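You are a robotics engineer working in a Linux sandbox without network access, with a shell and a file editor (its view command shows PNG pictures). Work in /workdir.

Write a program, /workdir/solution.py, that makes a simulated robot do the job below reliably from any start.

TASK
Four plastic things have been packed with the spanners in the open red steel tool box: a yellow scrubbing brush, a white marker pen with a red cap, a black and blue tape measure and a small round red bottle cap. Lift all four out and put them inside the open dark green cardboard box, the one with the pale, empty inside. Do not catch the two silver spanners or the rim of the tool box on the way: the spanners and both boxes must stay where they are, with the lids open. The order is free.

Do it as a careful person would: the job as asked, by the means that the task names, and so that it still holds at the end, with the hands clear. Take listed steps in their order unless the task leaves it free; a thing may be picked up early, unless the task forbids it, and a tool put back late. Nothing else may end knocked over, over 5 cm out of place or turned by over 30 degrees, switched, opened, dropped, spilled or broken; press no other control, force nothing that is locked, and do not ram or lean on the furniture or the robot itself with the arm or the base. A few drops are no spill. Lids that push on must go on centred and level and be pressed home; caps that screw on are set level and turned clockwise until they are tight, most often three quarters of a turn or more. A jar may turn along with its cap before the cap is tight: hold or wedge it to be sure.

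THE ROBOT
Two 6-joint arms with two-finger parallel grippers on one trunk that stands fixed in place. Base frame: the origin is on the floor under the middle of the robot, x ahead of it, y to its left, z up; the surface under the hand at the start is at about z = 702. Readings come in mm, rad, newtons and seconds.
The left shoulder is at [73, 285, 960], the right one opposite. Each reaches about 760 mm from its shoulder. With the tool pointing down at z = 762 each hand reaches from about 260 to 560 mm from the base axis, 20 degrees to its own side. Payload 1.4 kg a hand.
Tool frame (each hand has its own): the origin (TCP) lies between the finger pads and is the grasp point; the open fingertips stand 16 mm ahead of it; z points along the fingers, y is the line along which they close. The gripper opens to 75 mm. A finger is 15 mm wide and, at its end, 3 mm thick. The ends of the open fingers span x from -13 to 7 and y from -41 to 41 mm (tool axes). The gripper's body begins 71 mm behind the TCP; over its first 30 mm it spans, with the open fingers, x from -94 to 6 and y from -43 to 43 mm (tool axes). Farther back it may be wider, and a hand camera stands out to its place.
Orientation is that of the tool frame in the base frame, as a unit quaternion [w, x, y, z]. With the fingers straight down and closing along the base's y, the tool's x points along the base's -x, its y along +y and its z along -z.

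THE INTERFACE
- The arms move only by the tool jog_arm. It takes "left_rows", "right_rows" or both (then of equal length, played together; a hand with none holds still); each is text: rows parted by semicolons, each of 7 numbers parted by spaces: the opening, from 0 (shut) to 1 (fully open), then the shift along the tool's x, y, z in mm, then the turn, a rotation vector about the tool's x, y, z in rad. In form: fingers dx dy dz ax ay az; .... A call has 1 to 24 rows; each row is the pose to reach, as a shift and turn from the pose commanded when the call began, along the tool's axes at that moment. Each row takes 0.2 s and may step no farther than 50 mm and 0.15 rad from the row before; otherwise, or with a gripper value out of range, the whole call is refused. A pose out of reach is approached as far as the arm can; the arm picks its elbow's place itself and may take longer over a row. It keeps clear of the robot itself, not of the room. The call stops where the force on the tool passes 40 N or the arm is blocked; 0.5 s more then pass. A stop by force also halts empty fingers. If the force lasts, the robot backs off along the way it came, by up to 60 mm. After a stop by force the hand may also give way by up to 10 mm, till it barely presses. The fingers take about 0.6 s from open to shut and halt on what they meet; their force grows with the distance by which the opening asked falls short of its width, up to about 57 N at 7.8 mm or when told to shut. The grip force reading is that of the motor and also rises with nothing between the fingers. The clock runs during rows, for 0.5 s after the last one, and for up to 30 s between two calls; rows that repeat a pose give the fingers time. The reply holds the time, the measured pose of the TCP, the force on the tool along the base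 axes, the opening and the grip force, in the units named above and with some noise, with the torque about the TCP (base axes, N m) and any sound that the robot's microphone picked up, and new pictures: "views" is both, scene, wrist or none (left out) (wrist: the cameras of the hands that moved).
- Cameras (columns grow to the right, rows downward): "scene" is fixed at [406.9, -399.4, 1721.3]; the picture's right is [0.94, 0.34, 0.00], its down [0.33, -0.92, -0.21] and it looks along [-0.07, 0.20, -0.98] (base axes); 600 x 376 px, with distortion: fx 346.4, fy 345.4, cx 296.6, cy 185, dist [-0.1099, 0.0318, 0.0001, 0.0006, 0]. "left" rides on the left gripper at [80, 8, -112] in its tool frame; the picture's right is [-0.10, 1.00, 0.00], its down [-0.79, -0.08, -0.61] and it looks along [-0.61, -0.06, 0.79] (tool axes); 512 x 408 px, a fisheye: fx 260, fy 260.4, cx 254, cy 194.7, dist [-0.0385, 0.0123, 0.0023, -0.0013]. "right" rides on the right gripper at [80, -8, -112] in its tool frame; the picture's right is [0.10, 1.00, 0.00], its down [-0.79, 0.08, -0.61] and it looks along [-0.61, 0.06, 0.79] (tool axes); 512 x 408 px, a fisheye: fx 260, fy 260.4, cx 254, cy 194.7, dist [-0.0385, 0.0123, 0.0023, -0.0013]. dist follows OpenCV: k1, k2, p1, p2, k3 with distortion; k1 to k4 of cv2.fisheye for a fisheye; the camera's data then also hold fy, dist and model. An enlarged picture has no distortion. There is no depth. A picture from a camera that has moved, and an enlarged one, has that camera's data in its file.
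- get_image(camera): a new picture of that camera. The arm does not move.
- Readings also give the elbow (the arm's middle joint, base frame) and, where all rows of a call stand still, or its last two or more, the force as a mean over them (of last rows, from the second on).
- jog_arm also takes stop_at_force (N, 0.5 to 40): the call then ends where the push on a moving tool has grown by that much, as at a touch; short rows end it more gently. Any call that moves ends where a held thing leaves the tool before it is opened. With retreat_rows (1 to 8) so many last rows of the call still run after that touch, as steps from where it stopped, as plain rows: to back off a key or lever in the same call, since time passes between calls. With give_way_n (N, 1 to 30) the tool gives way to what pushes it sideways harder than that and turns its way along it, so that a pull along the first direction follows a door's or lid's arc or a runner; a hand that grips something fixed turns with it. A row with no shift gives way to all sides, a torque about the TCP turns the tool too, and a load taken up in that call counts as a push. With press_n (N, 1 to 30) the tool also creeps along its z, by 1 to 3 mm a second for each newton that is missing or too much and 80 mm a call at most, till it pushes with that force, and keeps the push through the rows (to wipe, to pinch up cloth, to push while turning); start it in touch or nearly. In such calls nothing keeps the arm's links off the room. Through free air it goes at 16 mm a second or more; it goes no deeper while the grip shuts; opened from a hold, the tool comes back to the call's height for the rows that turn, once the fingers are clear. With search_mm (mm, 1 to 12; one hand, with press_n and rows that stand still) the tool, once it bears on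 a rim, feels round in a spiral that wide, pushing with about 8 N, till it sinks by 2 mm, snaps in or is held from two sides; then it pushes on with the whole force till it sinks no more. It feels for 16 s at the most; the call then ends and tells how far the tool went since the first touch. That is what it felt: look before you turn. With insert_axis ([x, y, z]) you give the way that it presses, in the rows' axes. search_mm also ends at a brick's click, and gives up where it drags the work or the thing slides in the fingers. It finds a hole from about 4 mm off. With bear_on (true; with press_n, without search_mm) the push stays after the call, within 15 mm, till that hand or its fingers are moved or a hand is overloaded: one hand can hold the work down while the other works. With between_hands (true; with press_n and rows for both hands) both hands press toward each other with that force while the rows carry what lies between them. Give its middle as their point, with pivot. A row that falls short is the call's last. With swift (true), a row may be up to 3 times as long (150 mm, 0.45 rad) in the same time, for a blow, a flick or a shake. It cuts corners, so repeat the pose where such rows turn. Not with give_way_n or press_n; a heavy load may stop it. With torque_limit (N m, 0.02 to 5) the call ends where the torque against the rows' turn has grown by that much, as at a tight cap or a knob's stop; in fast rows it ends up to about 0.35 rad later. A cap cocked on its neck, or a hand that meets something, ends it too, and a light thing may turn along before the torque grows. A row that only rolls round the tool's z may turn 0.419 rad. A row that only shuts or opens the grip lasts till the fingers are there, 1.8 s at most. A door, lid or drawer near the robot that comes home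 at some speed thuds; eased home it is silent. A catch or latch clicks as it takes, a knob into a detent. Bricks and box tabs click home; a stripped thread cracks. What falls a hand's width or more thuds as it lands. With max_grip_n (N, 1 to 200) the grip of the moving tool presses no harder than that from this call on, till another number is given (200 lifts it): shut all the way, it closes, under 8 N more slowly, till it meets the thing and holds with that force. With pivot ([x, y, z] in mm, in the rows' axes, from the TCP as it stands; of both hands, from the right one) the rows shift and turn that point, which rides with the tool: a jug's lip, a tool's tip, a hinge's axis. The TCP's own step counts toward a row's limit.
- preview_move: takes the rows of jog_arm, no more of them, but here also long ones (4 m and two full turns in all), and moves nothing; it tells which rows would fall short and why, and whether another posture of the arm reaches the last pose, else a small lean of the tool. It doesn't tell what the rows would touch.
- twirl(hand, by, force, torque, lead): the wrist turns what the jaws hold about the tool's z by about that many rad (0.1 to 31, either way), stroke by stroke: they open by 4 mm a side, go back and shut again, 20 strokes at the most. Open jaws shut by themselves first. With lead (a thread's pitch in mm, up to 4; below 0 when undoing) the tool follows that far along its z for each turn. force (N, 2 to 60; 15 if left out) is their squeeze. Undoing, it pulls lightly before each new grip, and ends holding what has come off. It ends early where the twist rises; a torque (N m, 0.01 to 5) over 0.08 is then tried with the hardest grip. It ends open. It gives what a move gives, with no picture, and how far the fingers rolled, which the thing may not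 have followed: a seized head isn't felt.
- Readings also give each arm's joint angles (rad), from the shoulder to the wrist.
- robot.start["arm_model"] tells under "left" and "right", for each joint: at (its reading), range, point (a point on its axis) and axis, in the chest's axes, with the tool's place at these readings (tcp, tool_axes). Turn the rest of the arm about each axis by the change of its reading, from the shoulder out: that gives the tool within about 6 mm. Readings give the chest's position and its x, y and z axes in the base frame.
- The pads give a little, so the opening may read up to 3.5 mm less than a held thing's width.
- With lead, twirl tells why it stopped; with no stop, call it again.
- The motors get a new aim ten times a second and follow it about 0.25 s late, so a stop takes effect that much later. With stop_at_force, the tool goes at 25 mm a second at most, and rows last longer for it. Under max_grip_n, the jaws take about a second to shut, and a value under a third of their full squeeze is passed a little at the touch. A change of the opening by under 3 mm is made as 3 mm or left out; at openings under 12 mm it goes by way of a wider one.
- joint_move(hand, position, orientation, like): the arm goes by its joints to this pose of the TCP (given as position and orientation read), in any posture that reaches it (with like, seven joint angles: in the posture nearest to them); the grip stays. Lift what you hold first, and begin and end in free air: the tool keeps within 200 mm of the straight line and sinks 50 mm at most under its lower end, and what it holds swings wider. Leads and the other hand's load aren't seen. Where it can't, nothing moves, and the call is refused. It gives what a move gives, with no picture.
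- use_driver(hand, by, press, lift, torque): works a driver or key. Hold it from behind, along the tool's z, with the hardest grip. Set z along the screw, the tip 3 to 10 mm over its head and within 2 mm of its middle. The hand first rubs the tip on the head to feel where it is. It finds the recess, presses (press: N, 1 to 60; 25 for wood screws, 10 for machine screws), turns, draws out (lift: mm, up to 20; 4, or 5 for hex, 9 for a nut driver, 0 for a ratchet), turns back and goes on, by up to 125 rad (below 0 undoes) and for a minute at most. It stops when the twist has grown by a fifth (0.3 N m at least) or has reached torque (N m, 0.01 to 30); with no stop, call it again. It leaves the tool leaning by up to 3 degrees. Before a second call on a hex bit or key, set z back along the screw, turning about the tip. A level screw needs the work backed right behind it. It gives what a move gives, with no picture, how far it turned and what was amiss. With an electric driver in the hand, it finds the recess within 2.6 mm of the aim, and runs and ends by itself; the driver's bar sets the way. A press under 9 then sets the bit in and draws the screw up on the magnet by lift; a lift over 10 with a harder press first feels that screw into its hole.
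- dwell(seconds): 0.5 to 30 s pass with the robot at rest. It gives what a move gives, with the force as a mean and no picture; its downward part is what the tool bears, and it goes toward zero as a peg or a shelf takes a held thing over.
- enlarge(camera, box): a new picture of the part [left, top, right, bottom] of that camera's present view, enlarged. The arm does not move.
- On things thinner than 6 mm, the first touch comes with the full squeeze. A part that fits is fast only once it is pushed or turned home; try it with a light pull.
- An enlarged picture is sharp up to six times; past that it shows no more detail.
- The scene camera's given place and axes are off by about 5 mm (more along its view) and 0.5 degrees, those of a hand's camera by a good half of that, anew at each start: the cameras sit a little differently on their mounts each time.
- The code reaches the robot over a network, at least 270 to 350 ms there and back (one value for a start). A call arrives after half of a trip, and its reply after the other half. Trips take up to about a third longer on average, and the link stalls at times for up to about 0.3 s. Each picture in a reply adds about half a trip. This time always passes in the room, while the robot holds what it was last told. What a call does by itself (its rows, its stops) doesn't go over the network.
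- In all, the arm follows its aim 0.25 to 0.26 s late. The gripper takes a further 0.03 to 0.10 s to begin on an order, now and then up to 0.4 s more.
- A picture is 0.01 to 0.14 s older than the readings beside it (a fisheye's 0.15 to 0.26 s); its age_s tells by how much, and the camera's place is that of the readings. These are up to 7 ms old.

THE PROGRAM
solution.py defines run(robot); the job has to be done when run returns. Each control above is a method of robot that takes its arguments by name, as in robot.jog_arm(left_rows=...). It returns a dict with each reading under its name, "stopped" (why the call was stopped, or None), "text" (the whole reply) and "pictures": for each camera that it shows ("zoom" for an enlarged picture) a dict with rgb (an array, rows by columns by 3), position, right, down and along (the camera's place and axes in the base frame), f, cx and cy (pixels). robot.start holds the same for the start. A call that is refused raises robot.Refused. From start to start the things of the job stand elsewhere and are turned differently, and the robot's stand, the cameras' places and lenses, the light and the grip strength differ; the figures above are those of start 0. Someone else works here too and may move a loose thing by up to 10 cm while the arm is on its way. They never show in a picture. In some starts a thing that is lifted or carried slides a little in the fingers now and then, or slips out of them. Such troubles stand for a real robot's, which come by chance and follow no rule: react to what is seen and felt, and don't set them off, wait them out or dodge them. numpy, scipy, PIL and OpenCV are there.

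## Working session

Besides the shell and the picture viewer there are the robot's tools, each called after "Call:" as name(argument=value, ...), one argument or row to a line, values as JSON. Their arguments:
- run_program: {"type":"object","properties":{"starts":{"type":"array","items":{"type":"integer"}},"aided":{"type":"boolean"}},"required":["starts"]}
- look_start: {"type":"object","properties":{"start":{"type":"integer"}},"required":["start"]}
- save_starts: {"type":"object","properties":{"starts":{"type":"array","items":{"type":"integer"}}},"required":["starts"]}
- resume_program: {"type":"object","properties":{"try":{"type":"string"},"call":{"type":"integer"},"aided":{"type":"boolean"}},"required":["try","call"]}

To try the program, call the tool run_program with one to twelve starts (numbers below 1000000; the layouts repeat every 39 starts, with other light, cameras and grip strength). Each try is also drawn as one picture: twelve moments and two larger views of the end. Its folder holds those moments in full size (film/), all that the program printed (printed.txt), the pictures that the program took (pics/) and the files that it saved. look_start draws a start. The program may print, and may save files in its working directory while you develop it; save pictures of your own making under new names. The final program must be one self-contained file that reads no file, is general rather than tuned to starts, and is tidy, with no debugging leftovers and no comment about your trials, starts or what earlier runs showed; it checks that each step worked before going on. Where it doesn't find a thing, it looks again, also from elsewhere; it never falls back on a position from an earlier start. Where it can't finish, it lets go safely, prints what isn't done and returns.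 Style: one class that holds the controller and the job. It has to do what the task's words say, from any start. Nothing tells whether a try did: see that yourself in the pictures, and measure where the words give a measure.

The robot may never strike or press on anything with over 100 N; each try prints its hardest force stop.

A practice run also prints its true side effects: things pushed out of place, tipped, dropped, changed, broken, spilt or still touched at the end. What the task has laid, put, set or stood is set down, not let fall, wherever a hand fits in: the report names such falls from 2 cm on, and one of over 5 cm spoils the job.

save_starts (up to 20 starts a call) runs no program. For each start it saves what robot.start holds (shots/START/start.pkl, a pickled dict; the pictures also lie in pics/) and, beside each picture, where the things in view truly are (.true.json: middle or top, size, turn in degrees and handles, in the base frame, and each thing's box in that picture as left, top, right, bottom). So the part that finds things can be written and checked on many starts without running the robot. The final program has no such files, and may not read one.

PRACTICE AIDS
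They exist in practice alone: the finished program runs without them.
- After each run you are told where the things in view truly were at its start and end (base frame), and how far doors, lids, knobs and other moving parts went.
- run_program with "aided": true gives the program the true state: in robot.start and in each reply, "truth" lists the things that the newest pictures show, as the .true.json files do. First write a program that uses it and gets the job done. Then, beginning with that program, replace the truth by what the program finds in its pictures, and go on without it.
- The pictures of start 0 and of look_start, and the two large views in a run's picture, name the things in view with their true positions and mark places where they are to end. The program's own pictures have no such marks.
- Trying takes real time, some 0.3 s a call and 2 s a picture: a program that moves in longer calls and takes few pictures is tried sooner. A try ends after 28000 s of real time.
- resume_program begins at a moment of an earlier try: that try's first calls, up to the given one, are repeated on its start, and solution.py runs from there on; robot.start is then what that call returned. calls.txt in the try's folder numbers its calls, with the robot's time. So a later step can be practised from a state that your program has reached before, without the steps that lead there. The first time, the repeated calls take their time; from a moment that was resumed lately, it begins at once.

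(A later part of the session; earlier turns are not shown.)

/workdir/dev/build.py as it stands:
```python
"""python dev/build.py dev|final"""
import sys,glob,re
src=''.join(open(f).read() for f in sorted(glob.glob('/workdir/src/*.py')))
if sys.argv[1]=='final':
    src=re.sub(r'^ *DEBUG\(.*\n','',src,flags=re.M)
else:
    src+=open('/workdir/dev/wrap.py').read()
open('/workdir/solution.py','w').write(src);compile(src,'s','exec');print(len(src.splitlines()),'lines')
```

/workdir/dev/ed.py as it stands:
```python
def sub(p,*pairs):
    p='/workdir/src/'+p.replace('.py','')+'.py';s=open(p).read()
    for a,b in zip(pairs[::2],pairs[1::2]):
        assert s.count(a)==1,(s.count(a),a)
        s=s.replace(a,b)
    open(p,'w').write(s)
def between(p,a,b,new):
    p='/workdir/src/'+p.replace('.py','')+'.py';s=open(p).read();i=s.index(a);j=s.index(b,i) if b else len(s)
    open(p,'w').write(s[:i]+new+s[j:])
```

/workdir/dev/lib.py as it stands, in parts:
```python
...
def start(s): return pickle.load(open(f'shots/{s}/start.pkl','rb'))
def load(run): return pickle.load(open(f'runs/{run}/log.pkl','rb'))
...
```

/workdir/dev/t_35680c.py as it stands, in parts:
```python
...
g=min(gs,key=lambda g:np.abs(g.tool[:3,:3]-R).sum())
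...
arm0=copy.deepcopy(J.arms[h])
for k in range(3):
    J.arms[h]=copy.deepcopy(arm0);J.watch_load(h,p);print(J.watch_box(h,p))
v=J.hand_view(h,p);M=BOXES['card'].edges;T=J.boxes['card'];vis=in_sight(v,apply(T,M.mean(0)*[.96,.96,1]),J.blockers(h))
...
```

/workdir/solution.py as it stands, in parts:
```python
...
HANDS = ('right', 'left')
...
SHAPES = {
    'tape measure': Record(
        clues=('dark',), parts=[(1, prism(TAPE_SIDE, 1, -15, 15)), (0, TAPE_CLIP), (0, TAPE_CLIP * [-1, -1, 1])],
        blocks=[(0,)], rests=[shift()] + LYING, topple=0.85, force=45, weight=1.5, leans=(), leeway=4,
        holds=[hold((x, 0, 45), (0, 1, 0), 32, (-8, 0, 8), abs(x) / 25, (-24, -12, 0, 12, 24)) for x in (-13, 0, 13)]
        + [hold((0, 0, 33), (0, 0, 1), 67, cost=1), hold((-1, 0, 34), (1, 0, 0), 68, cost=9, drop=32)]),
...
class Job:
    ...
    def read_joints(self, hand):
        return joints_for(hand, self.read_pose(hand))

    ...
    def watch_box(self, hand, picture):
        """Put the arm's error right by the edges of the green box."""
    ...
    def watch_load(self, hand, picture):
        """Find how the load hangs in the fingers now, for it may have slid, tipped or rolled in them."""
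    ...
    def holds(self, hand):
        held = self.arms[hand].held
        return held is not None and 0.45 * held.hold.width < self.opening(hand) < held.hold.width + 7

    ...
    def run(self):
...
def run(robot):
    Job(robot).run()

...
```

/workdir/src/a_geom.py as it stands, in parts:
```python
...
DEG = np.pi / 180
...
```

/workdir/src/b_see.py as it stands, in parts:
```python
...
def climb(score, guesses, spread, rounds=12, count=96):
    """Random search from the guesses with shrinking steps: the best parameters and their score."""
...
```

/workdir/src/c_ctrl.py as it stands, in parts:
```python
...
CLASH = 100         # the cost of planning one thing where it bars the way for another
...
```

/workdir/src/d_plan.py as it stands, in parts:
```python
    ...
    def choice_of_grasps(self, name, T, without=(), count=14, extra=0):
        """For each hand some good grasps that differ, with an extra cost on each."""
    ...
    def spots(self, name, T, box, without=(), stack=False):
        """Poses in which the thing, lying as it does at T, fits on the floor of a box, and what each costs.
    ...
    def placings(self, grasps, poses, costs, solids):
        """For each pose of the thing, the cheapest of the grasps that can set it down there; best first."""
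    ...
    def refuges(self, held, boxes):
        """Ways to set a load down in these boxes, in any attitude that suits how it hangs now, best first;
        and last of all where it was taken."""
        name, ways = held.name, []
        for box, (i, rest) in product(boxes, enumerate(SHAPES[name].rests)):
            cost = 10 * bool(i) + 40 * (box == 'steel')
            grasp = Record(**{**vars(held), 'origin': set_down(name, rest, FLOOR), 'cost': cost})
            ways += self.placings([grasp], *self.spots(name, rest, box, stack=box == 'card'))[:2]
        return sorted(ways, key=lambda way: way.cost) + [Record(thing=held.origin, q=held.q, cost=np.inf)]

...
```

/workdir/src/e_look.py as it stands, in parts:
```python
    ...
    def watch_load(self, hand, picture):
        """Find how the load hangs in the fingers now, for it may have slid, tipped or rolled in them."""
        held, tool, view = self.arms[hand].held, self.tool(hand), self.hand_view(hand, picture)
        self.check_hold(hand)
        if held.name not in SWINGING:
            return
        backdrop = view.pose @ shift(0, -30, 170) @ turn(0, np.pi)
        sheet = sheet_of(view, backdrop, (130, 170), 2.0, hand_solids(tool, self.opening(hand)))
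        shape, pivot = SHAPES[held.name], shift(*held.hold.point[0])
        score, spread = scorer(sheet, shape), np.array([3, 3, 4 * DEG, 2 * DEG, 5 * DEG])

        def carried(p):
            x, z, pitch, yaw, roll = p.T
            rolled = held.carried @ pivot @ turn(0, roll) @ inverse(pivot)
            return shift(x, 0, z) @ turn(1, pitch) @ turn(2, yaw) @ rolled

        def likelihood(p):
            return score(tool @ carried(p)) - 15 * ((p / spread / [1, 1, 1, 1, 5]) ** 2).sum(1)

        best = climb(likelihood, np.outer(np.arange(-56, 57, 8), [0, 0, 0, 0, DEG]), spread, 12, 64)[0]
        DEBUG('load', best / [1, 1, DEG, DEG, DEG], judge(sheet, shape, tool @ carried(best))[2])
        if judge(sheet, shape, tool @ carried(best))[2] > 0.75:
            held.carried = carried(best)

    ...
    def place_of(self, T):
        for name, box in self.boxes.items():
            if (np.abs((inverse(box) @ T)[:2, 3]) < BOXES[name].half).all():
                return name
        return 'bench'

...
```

```bash
cd /workdir && cat > /tmp/e1.py <<'EOF'
from ed import *
sub('e_look',"""        best = climb(likelihood, np.outer(np.arange(-56, 57, 8), [0, 0, 0, 0, DEG]), spread, 12, 64)[0]
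""","""        fits = [climb(likelihood, [0, 0, 0, 0, roll * DEG], spread, 10, 64) for roll in (-45, -20, 0, 20, 45)]
        best = climb(likelihood, [guess for guess, _ in fits], spread, 10, 64)[0]
""")
EOF
cp /tmp/e1.py dev/e1.py && ./py dev/e1.py && python dev/build.py >/dev/null; cat py; sed -i 's/for k in range(3):/for k in range(12):/; s/J.watch_load(h,p);print(J.watch_box(h,p))/t=time.time();J.watch_load(h,p);print(time.time()-t,J.watch_box(h,p))/' dev/t_35680c.py && ./py dev/t_35680c.py
```

```text
#!/bin/bash
cd /workdir; OMP_NUM_THREADS=1 OPENBLAS_NUM_THREADS=1 PYTHONPATH=$PYTHONPATH:/workdir/dev exec python "$@"
True
True
best now [(np.float64(5.2), -39), (np.float64(5.2), -39), (np.float64(5.4), 39), (np.float64(5.5), -39), (np.float64(5.6), 39)]
load [  3.4  15.2 -10.3  -1.4 -51. ] 0.89420676
box [-0.8 -4.3  0.9] 1.0
0.6348693370819092 True
load [  3.5  14.4  -9.5  -1.1 -51.2] 0.8798523
box [-0.7 -4.3  0.9] 1.0
0.5953319072723389 True
load [  3.3  14.5  -8.9  -0.9 -51.3] 0.88075924
box [-0.8 -4.4  0.8] 1.0
0.7341873645782471 True
load [  3.2  15.4  -9.3  -0.8 -51.8] 0.89646614
box [-0.8 -4.5  0.7] 1.0
0.5797393321990967 True
load [  3.1  15.3  -9.7  -1.  -51.5] 0.8960777
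box [-0.8 -4.3  0.8] 1.0
0.5366837978363037 True
load [  4.5  15.1 -10.4  -1.8 -51.6] 0.8844933
box [-0.8 -4.5  0.6] 1.0
0.4731278419494629 True
load [  4.4  14.7 -10.4  -1.7 -50.7] 0.877398
box [-0.8 -4.3  0.8] 1.0
0.49765515327453613 True
load [  3.1  14.9 -10.5  -1.5 -50.7] 0.89850074
box [-0.8 -4.3  0.9] 1.0
0.4791982173919678 True
load [  3.3  16.   -9.1  -1.5 -51.5] 0.9030299
box [-0.8 -4.5  0.7] 1.0
0.42862939834594727 True
load [  4.4  14.5 -11.3  -1.7 -50.9] 0.87827134
box [-0.8 -4.5  0.7] 1.0
0.4763641357421875 True
load [  3.3  14.9  -8.9  -1.  -51.5] 0.88825274
box [-0.8 -4.3  1.1] 1.0
0.5688865184783936 True
load [  4.4  15.2  -9.8  -1.7 -50.3] 0.8791748
box [-0.8 -4.3  0.9] 1.0
0.5216324329376221 True
45.7 steel [736.8 284.8 705. ] 1.0 80
46.2 steel [719.1 284.8 705. ] 1.0 80
54.3 steel [443.4 284.7 738.9] -0.17 11
55.7 steel [443.4 262.9 738.9] -0.17 11
inf steel [713.5 254.8 705. ] 1.0 40
2.9993152618408203Traceback (most recent call last):
  File "/workdir/dev/build.py", line 4, in <module>
    if sys.argv[1]=='final':
       ~~~~~~~~^^^
IndexError: list index out of range
```

```bash
cd /workdir && cat > dev/e1.py <<'EOF'
from ed import *
sub('d_plan',"""            ways += self.placings([grasp], *self.spots(name, rest, box, stack=box == 'card'))[:2]
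        return sorted""","""            ways += self.placings([grasp], *self.spots(name, rest, box, stack=box == 'card'))[:40:5]
        for way in ways:
            if self.place_of(way.thing) == 'steel':     # it has to be taken again from there
                way.cost += min([CLASH] + [g.cost for g in self.choice_of_grasps(name, way.thing, count=1)])
        return sorted""")
EOF
./py dev/e1.py && sed -i 's/for k in range(12):/for k in range(1):/' dev/t_35680c.py && ./py dev/t_35680c.py; sed -n 140,401p src/a_geom.py
```

```text
True
True
best now [(np.float64(5.2), -39), (np.float64(5.2), -39), (np.float64(5.4), 39), (np.float64(5.5), -39), (np.float64(5.6), 39)]
load [  3.4  15.2 -10.3  -1.4 -51. ] 0.89420676
box [-0.8 -4.3  0.9] 1.0
0.8210651874542236 True
55.0 steel [736.8 284.8 705. ] 1.0 81
55.1 steel [612.5 284.9 705. ] 1.0 81
58.0 steel [443.4 284.7 738.9] -0.17 10
73.6 steel [459.2 269.7 738.9] -0.17 10
74.3 steel [736.8 306.9 705. ] 1.0 81
78.0 steel [728.6 230.5 705. ] 1.0 81
81.7 steel [590.1 240.8 738.9] -0.17 10
87.0 steel [502.7 235.1 738.9] -0.17 10
92.3 steel [624.9 284.5 738.9] -0.17 10
104.6 steel [502.7 211.4 738.9] -0.17 10
113.0 steel [538.  262.7 738.9] -0.17 17
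118.6 steel [602.9 230.6 705. ] 1.0 81
122.7 steel [538.  284.6 738.9] -0.17 17
inf steel [713.5 254.8 705. ] 1.0 40
6.49375319480896
    corners = np.array(corners, float)
    points = [corners[:1]] + [np.linspace(a, b, int(np.linalg.norm(b - a) / gap + 1.9))[1:]
                              for a, b in zip(corners[:-1], corners[1:])]
    points = np.vstack(points)
    return np.c_[points, np.full(len(points), radius)]


def hand_balls(hand, opening):
    """Fingertips, rest of the fingers, gripper body and camera as balls in the tool frame."""
    def both(*strings):
        balls = np.vstack(strings) + [0, opening / 2, 0, 0]
        return np.vstack([balls, balls * [1, -1, 1, 1]])
    tips = both(beads(1.5, (4.5, 8, -12), (4.5, 1.5, 14.5), (-4, 1.5, 14.5), (-26, 3, -12), gap=7),
                beads(1.5, (4.5, 1.5, 4), (4.5, 1.5, -8)))
    fingers = both(beads(3, (3, 9, -21), (3, 23, -52), (-91, 23, -53), (-62, 8, -41), (-35, 3, -21)),
                   beads(3, (3, 23, -63), (-91, 23, -63), gap=16), beads(3, (-20, 7, -20), (-22, 17, -42)),
                   beads(3, (3, 3, -22), (3, 3, -52)), beads(3, (-91, 3, -53), (-91, 12, -53)))
    rail = [(1, -38), (1, 38), (-89, 38), (-89, -38), (1, -38)]
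    body = np.vstack([beads(5, *[(x, y, z) for x, y in rail], gap=16) for z in (-68, -81)]
                     + [beads(29, (-44, 0, -95), (-44, 0, -170), gap=15), beads(14, (-83, 0, -86), (-83, 0, -98))])
    y = -8 * SIDE[hand]
    return [tips, fingers, body, np.vstack([beads(7, (-12, 0, -122), (70, y, -122)), [[88, y, -122, 19]]])]


LINK_BALLS = [beads(44, (0, 0, 60), (0, 0, 264), gap=35),
              np.vstack([beads(37, (10, 0, 55), (215, 0, 60), gap=25), [[0, 0, 0, 52]]]),
              np.array([[0, 0, 0, 44], [22, 0, 18, 42], [42, 0, 42, 36]], float),
              np.array([[0, 0, 10, 33], [0, 0, 28, 35], [0, 0, 46, 37]], float)]


# --------------------------------------------------------------------------------------- room between things

FAR = 60.0      # gaps wider than this are all alike


def solid(T, low, high, pad=0.0, tag='', round_=False):
    """A block (or upright cylinder) that spans low to high in the frame T, thickened by pad."""
    low, high = np.array(low, float), np.array(high, float)
    return Record(frame=inverse(T @ shift(*(low + high) / 2)), half=(high - low) / 2, pad=pad, tag=tag, round=round_)


def gaps(groups, solids):
    """Gap of each group of balls, given as (poses, balls), to each solid: an array of poses x groups x solids."""
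    frames = np.array([s.frame for s in solids], np.float32)
    half = np.array([s.half for s in solids], np.float32)
    pad = np.array([s.pad for s in solids], np.float32)
    round_ = np.array([s.round for s in solids])
    result = np.full((len(groups[0][0]), len(groups), len(solids)), FAR, np.float32)
    for g, (poses, balls) in enumerate(groups):
        poses, balls = poses.astype(np.float32), balls.astype(np.float32)
        middle = np.append((balls[:, :3].min(0) + balls[:, :3].max(0)) / 2, np.float32(1))
        span = (np.linalg.norm(balls[:, :3] - middle[:3], axis=1) + balls[:, 3]).max()
        rough = ((poses @ middle) @ frames[:, :3].reshape(-1, 4).T).reshape(len(poses), -1, 3)
        rough = np.maximum(np.abs(rough) - half, 0)
        near = np.argwhere(np.einsum('psi,psi->ps', rough, rough) < (span + pad + FAR) ** 2)
        columns = np.vstack([balls[:, :3].T, np.ones(len(balls), np.float32)])
        for p, s in (near[i:i + 1500].T for i in range(0, len(near), 1500)):
            d = np.abs((frames[s, :3] @ poses[p]).reshape(-1, 4) @ columns).reshape(len(p), 3, -1)
            discs = round_[s]
            if discs.any():
                d[discs, 0], d[discs, 1] = np.hypot(d[discs, 0], d[discs, 1]), 0
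            d -= half[s][:, :, None]
            inside = np.minimum(d.max(1), 0)
            np.maximum(d, 0, out=d)
            distance = np.sqrt(np.einsum('pik,pik->pk', d, d)) + inside - balls[:, 3]
            result[p, g, s] = np.minimum(distance.min(1) - pad[s], FAR)
    return result


def risk(gap, scale=15.0):
    """Cost of a gap: about 1 at the given scale, rising fast below it."""
    floor = scale / 4
    return (scale / np.maximum(gap, floor)) ** 2 - (scale / FAR) ** 2 + 4 * np.maximum(floor - gap, 0)


# ---------------------------------------------------------------------------------- shapes of boxes and things

STEEL_HALF, STEEL_RIM = (192.5, 121.5), 778.0
STEEL_LID = shift(0, 124, STEEL_RIM) @ turn(0, -100 * DEG)      # the lid lies along -y of this frame
CARD_HALF, CARD_RIM = (111.0, 76.0), 773.0
CARD_LID = shift(0, 76, 775) @ turn(0, -150 * DEG)


def walls(T, half, low, high, thick, tag, middle=0.0):
    x, y = half
    T = T @ shift(y=middle)
    return [solid(T, (*a, low), (*b, high), tag=tag) for a, b in (
        ((-x, -y), (thick[0] - x, y)), ((x - thick[0], -y), (x, y)),
        ((-x, -y), (x, thick[1] - y)), ((-x, y - thick[1]), (x, y)))]


def steel_solids(T):
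    lid = T @ STEEL_LID
    return (walls(T, STEEL_HALF, BENCH, STEEL_RIM, (4, 4), 'steel')
            + walls(lid, (194, 124), 0, 26, (5, 5), 'steel', -123)
            + [solid(lid, (-194, -247, 22), (194, 1, 27), tag='steel'),
               solid(lid, (-75, -140, 27), (75, -105, 65), tag='steel')]
            + [solid(lid, (x - 22, -257, 0), (x + 22, -247, 24), tag='steel') for x in (-140, 140)]
            + [solid(T, (x - 16, -135, 740), (x + 16, -122, 795), tag='steel') for x in (-140, 140)])


def card_solids(T):
    lid = T @ CARD_LID
    ears = [lid @ shift(s * 111, -153) @ turn(2, s * 15 * DEG) @ shift(s * 23) for s in (-1, 1)]
    return (walls(T, CARD_HALF, BENCH, CARD_RIM, (5, 2), 'card')
            + [solid(lid, (-112, -154, -1), (112, 0, 2), tag='card lid'),
               solid(lid, (-112, -155, -66), (112, -152, 0), tag='card lid')]
            + [solid(ear, (-23, -3, -62), (23, 3, -8), tag='card lid') for ear in ears])


TRUNK = [solid(shift(), (-60, -415, 825), (172, 415, 893), tag='trunk'),
         solid(shift(), (-35, -35, 893), (35, 35, 1700), tag='trunk', round_=True)]


def arm_solids(hand, q):
    upper, fore, _, _, tool = link_poses(hand, q)
    return [solid(upper, (0, 0, 0), (0, 0, 264), 50), solid(fore, (0, 0, 50), (265, 0, 50), 50),
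            solid(tool, (-85, -50, -250), (0, 50, 0), 20), solid(tool, (0, 0, -122), (90, 0, -122), 25)]


def hand_solids(tool, opening):
    """What the hand hides from its own camera."""
    solids = [solid(tool, (-94, -66, -200), (7, 66, -58))]
    for side, (z0, z1, back, thick) in product((-1, 1), (
            (4, 16, -14, 5), (-8, 4, -23, 8), (-20, -8, -34, 12), (-32, -20, -50, 16), (-45, -32, -70, 21),
            (-60, -45, -94, 27))):
        y = sorted((side * (opening / 2 - 1), side * (opening / 2 + thick)))
        solids.append(solid(tool, (back, y[0], z0), (7, y[1], z1)))
    return solids


def loop(a, b, count=16):
    angle = np.arange(count) * 2 * np.pi / count
    return np.c_[a * np.cos(angle), b * np.sin(angle)]


def prism(outline, axis, *levels):
    """The outline repeated at these levels along the axis."""
    return np.vstack([np.insert(np.asarray(outline, float), axis, level, 1) for level in levels])


def rim(*corners):
    return beads(0, *[(x, y, 0) for x, y in corners + corners[:1]], gap=15)[:-1, :2]


def hold(point, axis, width, rolls=(0,), cost=0.0, skews=(0,), flat=True, drop=0):
    """Where the pads go, along which line they close, and by how much the tool may be rolled or skewed off it.
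    drop: where the open fingers barely fit round the thing, from how high they should come straight down on it."""
    return Record(point=np.array([point], float), axis=np.array(axis, float), width=width, rolls=rolls, cost=cost,
                  skews=skews, flat=flat, drop=drop)


def spanner(length, head):
    x = length / 2 - head / 2
    return Record(parts=[(1, prism(rim((-x, -5), (x, -5), (x, 5), (-x, 5)), 2, 2, 5)),
                         (0.4, prism(loop(head * 0.35, head * 0.35, 8) - [x + head * 0.15, 0], 2, 0, 7)),
                         (0.6, prism(loop(head / 2, head / 2, 8) + [x, 0], 2, 0, 7))],
                  clues=('white',), rests=[shift()], blocks=[(0,), (1,), (2,)])


BRUSH_BLOCK = rim((-81, -17), (-75, -23), (45, -31.5), (58, -26), (78, -8), (81.5, 0), (78, 8), (58, 26), (45, 31.5),
                  (-75, 23), (-81, 17))
BRUSH_HANDLE = loop(13, 9.5, 8) + [0, 74]
BRUSH_UNDERSIDE = prism([(-76, -21), (-76, 21), (62, 29), (62, -29)], 2, 23)
TAPE_SIDE = rim((-35, 0), (35, 0), (36, 30), (31, 48), (24, 61), (13, 65), (0, 66), (-13, 64), (-24, 56), (-32, 44),
                (-36, 28))
TAPE_CLIP = np.array([(-11, 15, 16), (-11, 15, 62), (11, 15, 62), (11, 15, 16)], float)
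LYING = [turn(0, 90 * DEG), turn(0, -90 * DEG)]

# parts: convex pieces, each with a tone for each clue; blocks: which parts share a collision block;
# rests: ways to lie still, upright first; topple: the weight of a fit in another of them; force: the squeeze;
# leans: by how much the hand may lean sideways as it lets go; leeway: the gap credited to the thing as it is
# set down, as it slips past what it brushes
SHAPES = {
    'tape measure': Record(
        clues=('dark',), parts=[(1, prism(TAPE_SIDE, 1, -15, 15)), (0, TAPE_CLIP), (0, TAPE_CLIP * [-1, -1, 1])],
        blocks=[(0,)], rests=[shift()] + LYING, topple=0.85, force=45, weight=1.5, leans=(), leeway=4,
        holds=[hold((x, 0, 45), (0, 1, 0), 32, (-8, 0, 8), abs(x) / 25, (-24, -12, 0, 12, 24)) for x in (-13, 0, 13)]
        + [hold((0, 0, 33), (0, 0, 1), 67, cost=1), hold((-1, 0, 34), (1, 0, 0), 68, cost=9, drop=32)]),
    'marker pen': Record(
        clues=('white', 'red'),
        parts=[((1, 0), prism(loop(8.4, 8.4, 8), 0, *np.linspace(-60, 18, 6))),
               ((0, 1), prism(loop(9.2, 9.2, 8), 0, *np.linspace(20, 67.5, 4))),
               ((0, 1), prism(loop(7.5, 7.5, 8), 0, -67.5, -61))],
        blocks=[(0, 1, 2)], rests=[shift()], force=30, weight=0.2, leans=(-26, -13, 13, 26), leeway=3,
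        holds=[hold((x, 0, 0), (0, 1, 0), 16.5, (-12, -6, 0, 6, 12), abs(x) / 30, (-12, 0, 12), False)
               for x in (-45, -25, -3, 35)]),
    'bottle cap': Record(
        clues=('red',), parts=[(1, prism(loop(20, 20), 2, -11, 11))],
        blocks=[(0,)], rests=[shift(), LYING[0]], topple=0.7, force=18, weight=0.1, leans=(-20, -10, 10, 20), leeway=5,
        holds=[hold((0, 0, 0), (np.cos(a), np.sin(a), 0), 40, (-8, 0, 8)) for a in np.arange(12) * 15 * DEG]
        + [hold((0, 0, 0), (0, 0, 1), 22)]),
    'brush': Record(
        clues=('yellow',),
        parts=[(0, prism(BRUSH_BLOCK * 0.9, 2, 0, 12)), (1, prism(BRUSH_BLOCK, 2, 24, 35)),
               (1, prism(BRUSH_HANDLE, 0, *np.linspace(-52, 35, 5))),
               (1, np.vstack([prism(loop(9, 12, 6) - [63, 0], 2, 36, 68), prism(BRUSH_HANDLE, 0, -52)])),
               (1, np.vstack([prism(loop(9, 12, 6) + [50, 0], 2, 36, 64), prism(BRUSH_HANDLE, 0, 35)])),
               (0, BRUSH_UNDERSIDE)],
        blocks=[(0, 1), (2,), (3,), (4,)],
        rests=[shift()] + [turn(0, side * 100 * DEG) @ turn(2, side * 4 * DEG) for side in (1, -1)],
        topple=1.0, force=50, weight=1.0, leans=(), leeway=1,
        holds=[hold((3, 0, 73), (0, 1, 0), 26, (0, -11, 11, -22, 22, -33, 33, -39, 39, -45, 45), 0, (-10, 0, 10), False),
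               hold((0, 0, 74), (0, 0, 1), 20, (-30, -15, 0, 15, 30), 1, flat=False)]
        + [hold((-3, y, 19), (0, 0, 1), 37, (-30, -20, -10, 0, 10, 20, 30), 1) for y in (-18, 18)]),
    'long spanner': spanner(174, 30),
    'short spanner': spanner(141, 23),
    'bottle': Record(
        clues=('ruddy', 'dark'),
        parts=[((0.5, 0), prism(loop(36, 36), 2, 0, 100)),
               ((1, 0), np.vstack([prism(loop(36, 36), 2, 100, 135), prism(loop(18, 18), 2, 172)])),
               ((0, 2), prism(loop(19, 19), 2, 174, 194))], blocks=[(0, 1, 2)]),
}
TO_MOVE = ('marker pen', 'tape measure', 'bottle cap', 'brush')     # the tall brush would bar the way if it came sooner
SPANNERS = ('long spanner', 'short spanner')
TO_FIND = ('brush', 'tape measure', 'marker pen', 'bottle cap') + SPANNERS
ROUND, LONG = ('bottle cap', 'bottle'), ('marker pen', 'brush')
SWINGING = ('brush',)           # a rounded handle lets it swing in the fingers
TWO_FACED = ('bottle cap',)     # on its edge it shows much the same outline as upright


def corners_of(name):
    return np.vstack([points for _, points in SHAPES[name].parts])


def balls_of(name, T):
    points = apply(T, corners_of(name))
    return np.c_[points, np.ones(len(points))]


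def filling_of(name):
    """Balls on and inside the thing, so that it can't straddle another unnoticed."""
    points = np.vstack([part + np.array(inward) * (part.mean(0) - part) for _, part in SHAPES[name].parts
                        for inward in (0, (0, 1, 0), (0.5, 0, 0.5), (0.2, 0.5, 0))])
    points = np.unique(points.round(), axis=0)
    return np.c_[points, np.ones(len(points))]


def thing_solids(name, T, tag=None):
    shape = SHAPES[name]
    clouds = [np.vstack([shape.parts[i][1] for i in block]) for block in shape.blocks]
    return [solid(T, c.min(0), c.max(0), tag=tag or name, round_=name in ROUND) for c in clouds]


def level_of(name, T):
    return apply(T, corners_of(name))[..., 2].min(-1)


def set_down(name, T, level):
    """The poses T, raised or lowered until the thing rests on that level."""
    return shift(z=level - level_of(name, T)) @ T


def settled(name, T):
    """The pose in which the thing comes to rest if it is let go at T."""
    rest = max(SHAPES[name].rests, key=lambda rest: rest[2] @ T[2])
    return set_down(name, planar(*T[:2, 3], yaw_of(T) - yaw_of(rest)) @ rest, level_of(name, T))


def attitude_of(T):
    """The way a thing lies, apart from its place and heading."""
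    return inverse(planar(*T[:2, 3], yaw_of(T), T[2, 3])) @ T
```

```bash
cd /workdir && cat dev/build.py; cat dev/t_shift.py; nproc; sed -n 70,92p runs/040_start35680/calls.txt 2>/dev/null | cut -c1-200 || ls
```

```text
"""python dev/build.py dev|final"""
import sys,glob,re
src=''.join(open(f).read() for f in sorted(glob.glob('/workdir/src/*.py')))
if sys.argv[1]=='final':
    src=re.sub(r'^ *DEBUG\(.*\n','',src,flags=re.M)
else:
    src+=open('/workdir/dev/wrap.py').read()
open('/workdir/solution.py','w').write(src);compile(src,'s','exec');print(len(src.splitlines()),'lines')
"""offline: play the job's decisions on true layouts"""
from t_plan import *
from multiprocessing import Pool
def one(s):
    s,seed=s%1000,s//1000;RANDOM.bit_generator.state=np.random.default_rng(seed).bit_generator.state
    J=setup(s);out=[str(s)];t=time.time()
    def move(w,options=(),later=()):
        c=0;g=w.grasp;J.arms[g.hand].seen_at=g.q;p=J.place_of(J.things[g.name]);J.things[g.name]=w.thing
        z=level_of(g.name,w.thing)-FLOOR;roll=abs(np.arcsin(w.tool[2,1]))/DEG
        S=J.surroundings(None,(g.name,))[1:];gp=gaps([(w.thing[None],filling_of(g.name))],S)[0,0]
        gs=[min([x for x,s in zip(gp,S) if s.tag==tag],default=60) for tag in ('card','packed')]
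        out.append(f'| {"clash " if c>100 else ""}{g.name[:4]} {g.hand[0]}{g.hold.width:.0f} {g.cost:.0f}+{w.cost-g.cost:.0f}'+(f' r{roll:.0f}' if roll>9 else '')+(' RELAY' if J.place_of(w.thing)=='steel' else ' REPACK' if p=='card' else f' [{gs[0]:.0f},{gs[1]:.0f}]' if g.name=='brush' else '')+(f' RISE{z:.0f}' if z>1 else ''))
    def drag(w):
        out.append(f'| drag {w.name[:4]} {w.hand[0]} {w.cost:.0f}>{w.after:.0f}');J.things[w.name]=w.thing
    J.move,J.drag=move,drag
    while not all(J.tries[n]>=8 for n in J.left_over()): J.advance()
    return ' '.join(out+['LEFT '+str(J.left_over()) if J.left_over() else '',f'{time.time()-t:.0f}s'])
with Pool(2) as p:
    for r in p.imap(one,[int(a) for a in sys.argv[1:]] or [s for s in starts if s<39 and s!=9]+[55]): print(r,flush=True)
2
70 338.6 s jog_arm
71 340.2 s jog_arm
72 341.6 s jog_arm
73 350.3 s jog_arm
74 355.0 s jog_arm
75 355.5 s get_image
76 356.1 s enlarge
77 357.1 s enlarge
78 359.5 s jog_arm
79 370.8 s jog_arm
80 374.5 s jog_arm
81 377.4 s jog_arm
82 380.4 s jog_arm
83 381.9 s jog_arm
84 383.1 s jog_arm
85 388.1 s jog_arm
86 394.8 s jog_arm
87 397.7 s jog_arm
88 400.2 s jog_arm
89 401.7 s jog_arm
90 403.6 s jog_arm
91 405.0 s jog_arm
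92 406.3 s jog_arm
```

```bash
cd /workdir && ls; ls -d */040_* | head -3; grep -l -i resume dev/* 2>/dev/null | head
```

```text
__pycache__
dev
kin0.py
pics
py
runs
shots
solution.py
src
src_v1
src_v10
src_v11
src_v11_before
src_v12
src_v13
src_v2
src_v3
src_v4
src_v5
src_v6
src_v7
src_v8
src_v9
start0
tab.py
v
runs/040_start126758
runs/040_start18957
runs/040_start228294
dev/wrap.py
```

```bash
cd /workdir && cat dev/wrap.py; ls dev | tr '\n' ' '; (./py dev/t_shift.py > /tmp/shift.txt 2>&1 &)
```

```text
import pickle, time, traceback, copy
np.set_printoptions(precision=1, suppress=True, linewidth=170)
_G = Record(job=None, rec=None)
def DEBUG(*a):
    with open('debug.txt', 'a') as f:
        print(f'[{len(_G.rec.log) - 1} {_G.job.reading["time_s"]:.0f}s]', *[round(float(x), 2) if isinstance(x, (float, np.floating)) else x for x in a], file=f)
class Rec:
    def __init__(s, r): s.r = r; s.start = r.start; s.Refused = r.Refused; s.log = [('start', {}, r.start, None)]
    def __getattr__(s, n):
        def f(**k):
            J = _G.job
            state = copy.deepcopy({key: getattr(J, key) for key in ('boxes', 'things', 'bottles', 'arms')})
            rep = getattr(s.r, n)(**k); s.log.append((n, k, rep, state)); return rep
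        return f
def run(robot):
    if set(robot.start.get('pictures') or {}) != {'scene', 'left', 'right'}:
        reps = {c: robot.get_image(camera=c) for c in ('scene', 'left', 'right')}
        st = dict(robot.dwell(seconds=0.5)); st['pictures'] = {c: r['pictures'][c] for c, r in reps.items()}
        class Resumed:
            start = st
            def __getattr__(s, n, r=robot): return getattr(r, n)
        robot = Resumed()
    R = _G.rec = Rec(robot); J = _G.job = Job(R); t0 = time.time(); c0 = time.process_time()
    def say(*a): DEBUG('PRINT', *a); __import__('builtins').print(*a)
    globals()['print'] = lambda *a, **k: __import__('builtins').print(*a, **k) if k else say(*a)
    try:
        J.run()
    except Exception:
        say(traceback.format_exc()[-700:])
    finally:
        DEBUG('end real', round(time.time() - t0), 'cpu', round(time.process_time() - c0))
        pickle.dump(R.log, open('log.pkl', 'wb'))
[290491, 385581, 407392, 976115, 522431, 64300, 222020, 730581, 633997, 347704, 626608, 236860] [19, 27, 37, 23, 26, 28, 32, 33, 13, 19, 34, 13]
[368431, 658322, 824948, 228294, 533737, 835069, 126758, 18957, 400152, 521592, 35680, 854713] [37, 2, 20, 27, 22, 1, 8, 3, 12, 6, 34, 28]
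[827939, 385934, 279947, 438929, 85767, 300610, 836518, 559060, 844241, 57457, 905906, 583959] [8, 29, 5, 23, 6, 37, 7, 34, 8, 10, 14, 12]
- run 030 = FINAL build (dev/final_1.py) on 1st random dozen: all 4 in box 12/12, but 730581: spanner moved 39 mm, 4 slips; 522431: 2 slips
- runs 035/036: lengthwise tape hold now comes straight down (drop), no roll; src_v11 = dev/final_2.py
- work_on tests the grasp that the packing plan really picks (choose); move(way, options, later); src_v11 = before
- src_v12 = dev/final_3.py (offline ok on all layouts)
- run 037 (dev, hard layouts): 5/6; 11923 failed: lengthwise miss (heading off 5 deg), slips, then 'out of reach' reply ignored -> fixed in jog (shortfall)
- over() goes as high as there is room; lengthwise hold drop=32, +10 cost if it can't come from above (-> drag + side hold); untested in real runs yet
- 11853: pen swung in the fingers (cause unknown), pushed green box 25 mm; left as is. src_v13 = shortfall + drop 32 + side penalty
```

```bash
cd /workdir && python dev/build.py dev && python - <<'EOF'
import base64,zlib,pickle
b=open('/workdir/dev/state35680.pkl','rb').read();print(len(b))
s=open('/workdir/solution.py').read()
s=s.replace("""    try:
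        J.run()""","""    try:
        for k, v in pickle.load(open('/workdir/dev/state35680.pkl', 'rb')).items(): setattr(J, k, v)
        for h in HANDS:
            J.arms[h].aim = J.read_joints(h); J.arms[h].drift = 1.0
            if J.arms[h].held:
                J.arms[h].grip = 0.0; J.arms[h].held.hold = SHAPES['brush'].holds[0]
                J.watch_load(h, robot.start['pictures'][h]); J.watch_box(h, robot.start['pictures'][h])
        J.run()""")
open('/workdir/solution.py','w').write(s)
EOF
cat /tmp/shift.txt
```

```text
2065 lines
6815352
```

Call:
resume_program(
  try="040_start35680",
  call=85,
)

```text
start 35680: the program ran to its end; ended at 513 s after 32 calls; force stops 0; side effects: none; picture: runs/042_start35680/film.png
truly, at the start (base frame, mm): scrubbing brush middle [712.0, 253.0, 747.0], turned -90.0 degrees; green brake pad box middle [445.0, -73.0, 737.0], turned 97.0 degrees; marker pen middle [592.0, 250.0, 714.0], turned -90.0 degrees; tape measure middle [482.0, 290.0, 738.0], turned -90.0 degrees; lid middle [482.0, 200.0, 716.0], turned -90.0 degrees; spanner middle [657.0, 287.0, 709.0], turned -90.0 degrees; spanner middle [542.0, 260.0, 708.0], turned -90.0 degrees; green brake pad box lid middle [284.0, -90.0, 840.0], turned to 150.0 degrees (shut 0.0, open 150.0); left tool box latch middle [462.0, 141.0, 764.0], turned to 0.0 degrees (shut 0.0, open 60.0); tool box lid middle [602.0, 436.0, 896.0], turned to 100.0 degrees (shut 0.0, open 100.0); red tool box middle [602.0, 270.0, 740.0], turned 0.0 degrees; fuel bottle cap middle [700.0, -50.0, 886.0], turned -90.0 degrees; right tool box latch middle [742.0, 141.0, 764.0], turned to 0.0 degrees (shut 0.0, open 60.0)
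truly, at the end (base frame, mm): scrubbing brush middle [483.0, -69.0, 747.0], turned -82.0 degrees; green brake pad box middle [445.0, -73.0, 737.0], turned 97.0 degrees; marker pen middle [402.0, -57.0, 714.0], turned 97.0 degrees; tape measure middle [427.0, -18.0, 738.0], turned -86.0 degrees; lid middle [445.0, -151.0, 716.0], turned -75.0 degrees; spanner middle [657.0, 287.0, 709.0], turned -90.0 degrees; spanner middle [542.0, 260.0, 708.0], turned -90.0 degrees
truly, parts that move: green brake pad box lid turns from 0 (shut) to 150 (open) degrees: 150 at the start, 150 to 150 on the way, 150 at the end; left tool box latch turns from 0 (shut) to 60 (open) degrees: 0 at the start, 0 to 0 on the way, 0 at the end; tool box lid turns from 0 (shut) to 100 (open) degrees: 100 at the start, 100 to 100 on the way, 100 at the end; right tool box latch turns from 0 (shut) to 60 (open) degrees: 0 at the start, 0 to 0 on the way, 0 at the end; parts scale tare button slides from 0 (shut) to 2 (open) mm: -0 at the start, -0 to -0 on the way, -0 at the end
All four things are in the green box.
```

```bash
cd /workdir && cat runs/042_start35680/debug.txt | cut -c1-170; cat /tmp/shift.txt
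```

```text
[0 391s] load [  3.3  15.6  -8.6  -1.  -52.1] 0.89
[0 391s] box [-0.6 -4.6  2.1] 1.0
[0 391s] refuge 55.67 [736.8 284.8 705. ] 1.0 True
[0 391s] straight down True
[4 429s] put brush [ 2.6 -0.6  3. ] [-5.6, 0.3, 3.8] 15.4
[11 446s] map card False [444.5 -72. ] 96.34 0.97
[12 446s] map steel False [603.8 273.5] -0.12 1.0
[12 446s] bottle [701.9 -52.6] 6402.35
[12 446s] bottle [1004.3  178.1] 2213.4
[12 446s] recheck long spanner 1.0 0.83 0.81 [ 0.4 -0.4]
[12 446s] recheck short spanner 1.04 0.79 0.8 [ 0.  -0.4]
[12 446s] recheck tape measure 0.85 0.77 0.79 [-0.   0.2]
[12 446s] recheck marker pen 0.63 0.75 0.76 [ 0.  -0.5]
[12 446s] recheck bottle cap 1.0 0.88 0.89 [-0.3  0.2]
[12 446s] recheck brush 1.0 0.73 0.97 [  4.9 -11.2]
[12 446s] found brush steel [744.7 272.6 705. ] -87.17 1.0
[12 446s] move brush left 10.89 30.63 width 26 to [481. -61. 705.]
[15 475s] register 493 [-0.6 -0.3  2.2]
[15 475s] recheck brush 0.92 0.96 0.98 [2.  0.8]
[16 478s] register 495 [-0.6 -2.7 -0.1]
[16 478s] recheck brush 0.81 0.97 0.98 [ 0.6 -0.2]
[18 482s] grip brush 22.6 [ 0.2  2.  -0.8]
[19 487s] load [ 2.8  0.3 -3.  -1.4 -2.2] 0.95
[19 487s] box [-1.1 -4.3  1.9] 0.97
[19 487s] landing [-2.5 -3.1 -1.3] [9.  8.9 8.9 8.8 8.8]
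[19 487s] straight down True
[21 495s] put brush [ 2.  -2.1  3. ] [-1.6, 2.6, 2.4] 22.6
[27 511s] map card False [444.5 -71.9] 96.35 0.97
[28 511s] map steel False [603.4 273.5] -0.11 1.0
[28 511s] recheck long spanner 1.0 0.82 0.79 [ 0.4 -0.7]
[28 511s] recheck short spanner 1.04 0.78 0.79 [ 0.  -0.1]
[28 511s] recheck tape measure 0.79 0.84 0.84 [ 1.1 -0.7]
[28 511s] recheck marker pen 0.63 0.75 0.76 [-0.   0.5]
[28 511s] recheck bottle cap 0.77 0.9 0.93 [0.5 0.2]
[28 511s] recheck brush 0.98 0.96 0.98 [ 0.4 -2.3]
[28 511s] PRINT All four things are in the green box.
[28 511s] end real 181 cpu 54
0 | mark r16 3+2 | tape r32 1+9 | bott r40 4+6 | brus r26 2+10 r11 [9,7]  97s
1 | mark r16 4+9 r26 | tape r32 1+4 | bott r40 4+6 r10 | brus r26 1+8 r11 [9,10]  110s
2 | mark r16 4+2 | tape r32 2+7 | bott r40 6+9 | brus r26 3+13 r22 [8,5]  83s
3 | mark r16 4+7 r26 | tape r32 1+4 | bott r40 4+7 r20 | brus r26 1+8 [9,8]  105s
4 | mark r16 3+2 | tape r32 1+8 | bott r40 4+7 | brus r26 3+11 r11 [9,7]  96s
5 | mark r16 5+8 r19 | tape r32 1+3 | bott r40 4+7 r20 | brus r26 4+8 r22 [9,8]  106s
6 | mark r16 3+1 | tape r32 1+7 | bott r40 4+9 r10 | brus r26 3+10 r22 [8,5]  111s
7 | mark r16 4+6 r19 | tape r32 1+3 | bott r40 4+6 r10 | brus r26 6+13 r22 [7,8]  130s
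8 | mark r16 11+4 | tape r32 4+8 | bott r40 4+7 | brus l26 8+10 r39 [7,6]  106s
```

View /workdir/runs/042_start35680/film.png

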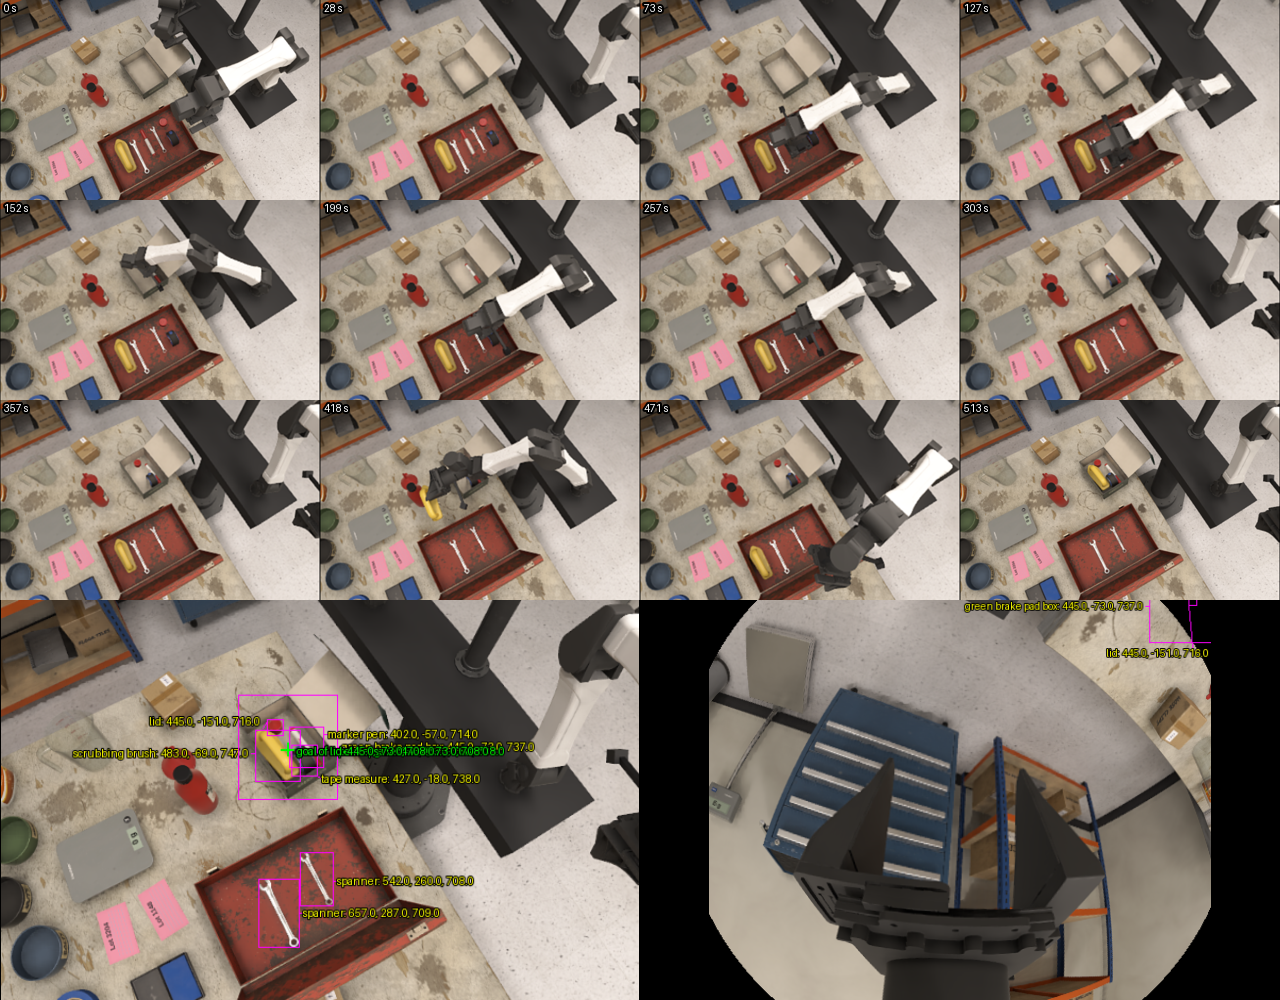

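```bash
cd /workdir && python dev/build.py dev; sed -n 222,232p runs/040_start854713/calls.txt
```

```text
2065 lines
222 1094.9 s jog_arm
223 1098.3 s jog_arm
224 1099.9 s jog_arm
225 1109.6 s jog_arm
226 1113.6 s jog_arm
227 1113.9 s get_image
228 1114.5 s enlarge
229 1115.4 s enlarge
230 1142.3 s jog_arm
231 1150.0 s jog_arm
232 1153.4 s jog_arm
```

Call:
resume_program(
  try="040_start854713",
  call=227,
)

```text
start 854713: the program ran to its end; ended at 3388 s after 372 calls; force stops 0; side effects: none; picture: runs/043_start854713/film.png
truly, at the start (base frame, mm): scrubbing brush middle [592.0, 3.0, 747.0], turned -90.0 degrees; green brake pad box middle [294.0, -215.0, 737.0], turned -12.0 degrees; marker pen middle [472.0, 0.0, 714.0], turned -90.0 degrees; tape measure middle [361.0, 40.0, 738.0], turned -90.0 degrees; lid middle [362.0, -50.0, 716.0], turned -90.0 degrees; spanner middle [537.0, 37.0, 709.0], turned -90.0 degrees; spanner middle [422.0, 10.0, 708.0], turned -90.0 degrees; green brake pad box lid middle [330.0, -58.0, 840.0], turned to 150.0 degrees (shut 0.0, open 150.0); tool box lid middle [482.0, 186.0, 896.0], turned to 100.0 degrees (shut 0.0, open 100.0); fuel bottle cap middle [600.0, -300.0, 886.0], turned -90.0 degrees; fuel bottle middle [600.0, -300.0, 797.0], turned -90.0 degrees; red tool box middle [482.0, 20.0, 740.0], turned 0.0 degrees; right tool box latch middle [622.0, -109.0, 764.0], turned to 0.0 degrees (shut 0.0, open 60.0); funnel middle [620.0, -440.0, 752.0], turned -90.0 degrees
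truly, at the end (base frame, mm): scrubbing brush middle [261.0, -210.0, 761.0], turned -59.0 degrees; green brake pad box middle [295.0, -213.0, 737.0], turned -12.0 degrees; marker pen middle [262.0, -238.0, 715.0], turned 163.0 degrees; tape measure middle [321.0, -200.0, 721.0], turned 127.0 degrees; lid middle [330.0, -190.0, 748.0], turned -7.0 degrees; spanner middle [537.0, 37.0, 709.0], turned -90.0 degrees; spanner middle [432.0, -1.0, 708.0], turned -93.0 degrees
truly, parts that move: green brake pad box lid turns from 0 (shut) to 150 (open) degrees: 150 at the start, 149.1 to 150 on the way, 149.7 at the end; tool box lid turns from 0 (shut) to 100 (open) degrees: 100 at the start, 100 to 100 on the way, 100 at the end; right tool box latch turns from 0 (shut) to 60 (open) degrees: 0 at the start, 0 to 0 on the way, 0 at the end; crimper anvil slides from 0 (shut) to 11 (open) mm: -0 at the start, -0 to -0 on the way, -0 at the end; parts scale tare button slides from 0 (shut) to 2 (open) mm: -0 at the start, -0 to -0 on the way, -0 at the end; left tool box latch turns from 0 (shut) to 60 (open) degrees: -0 at the start, -0 to -0 on the way, -0 at the end; crimper jaws turns from 0 (shut) to 6 (open) degrees: -0 at the start, -0 to -0 on the way, -0 at the end
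Trouble: the right hand did not get hold of the tape measure
Trouble: the left arm is 31 mm off its path
Not in the green box: marker pen
```

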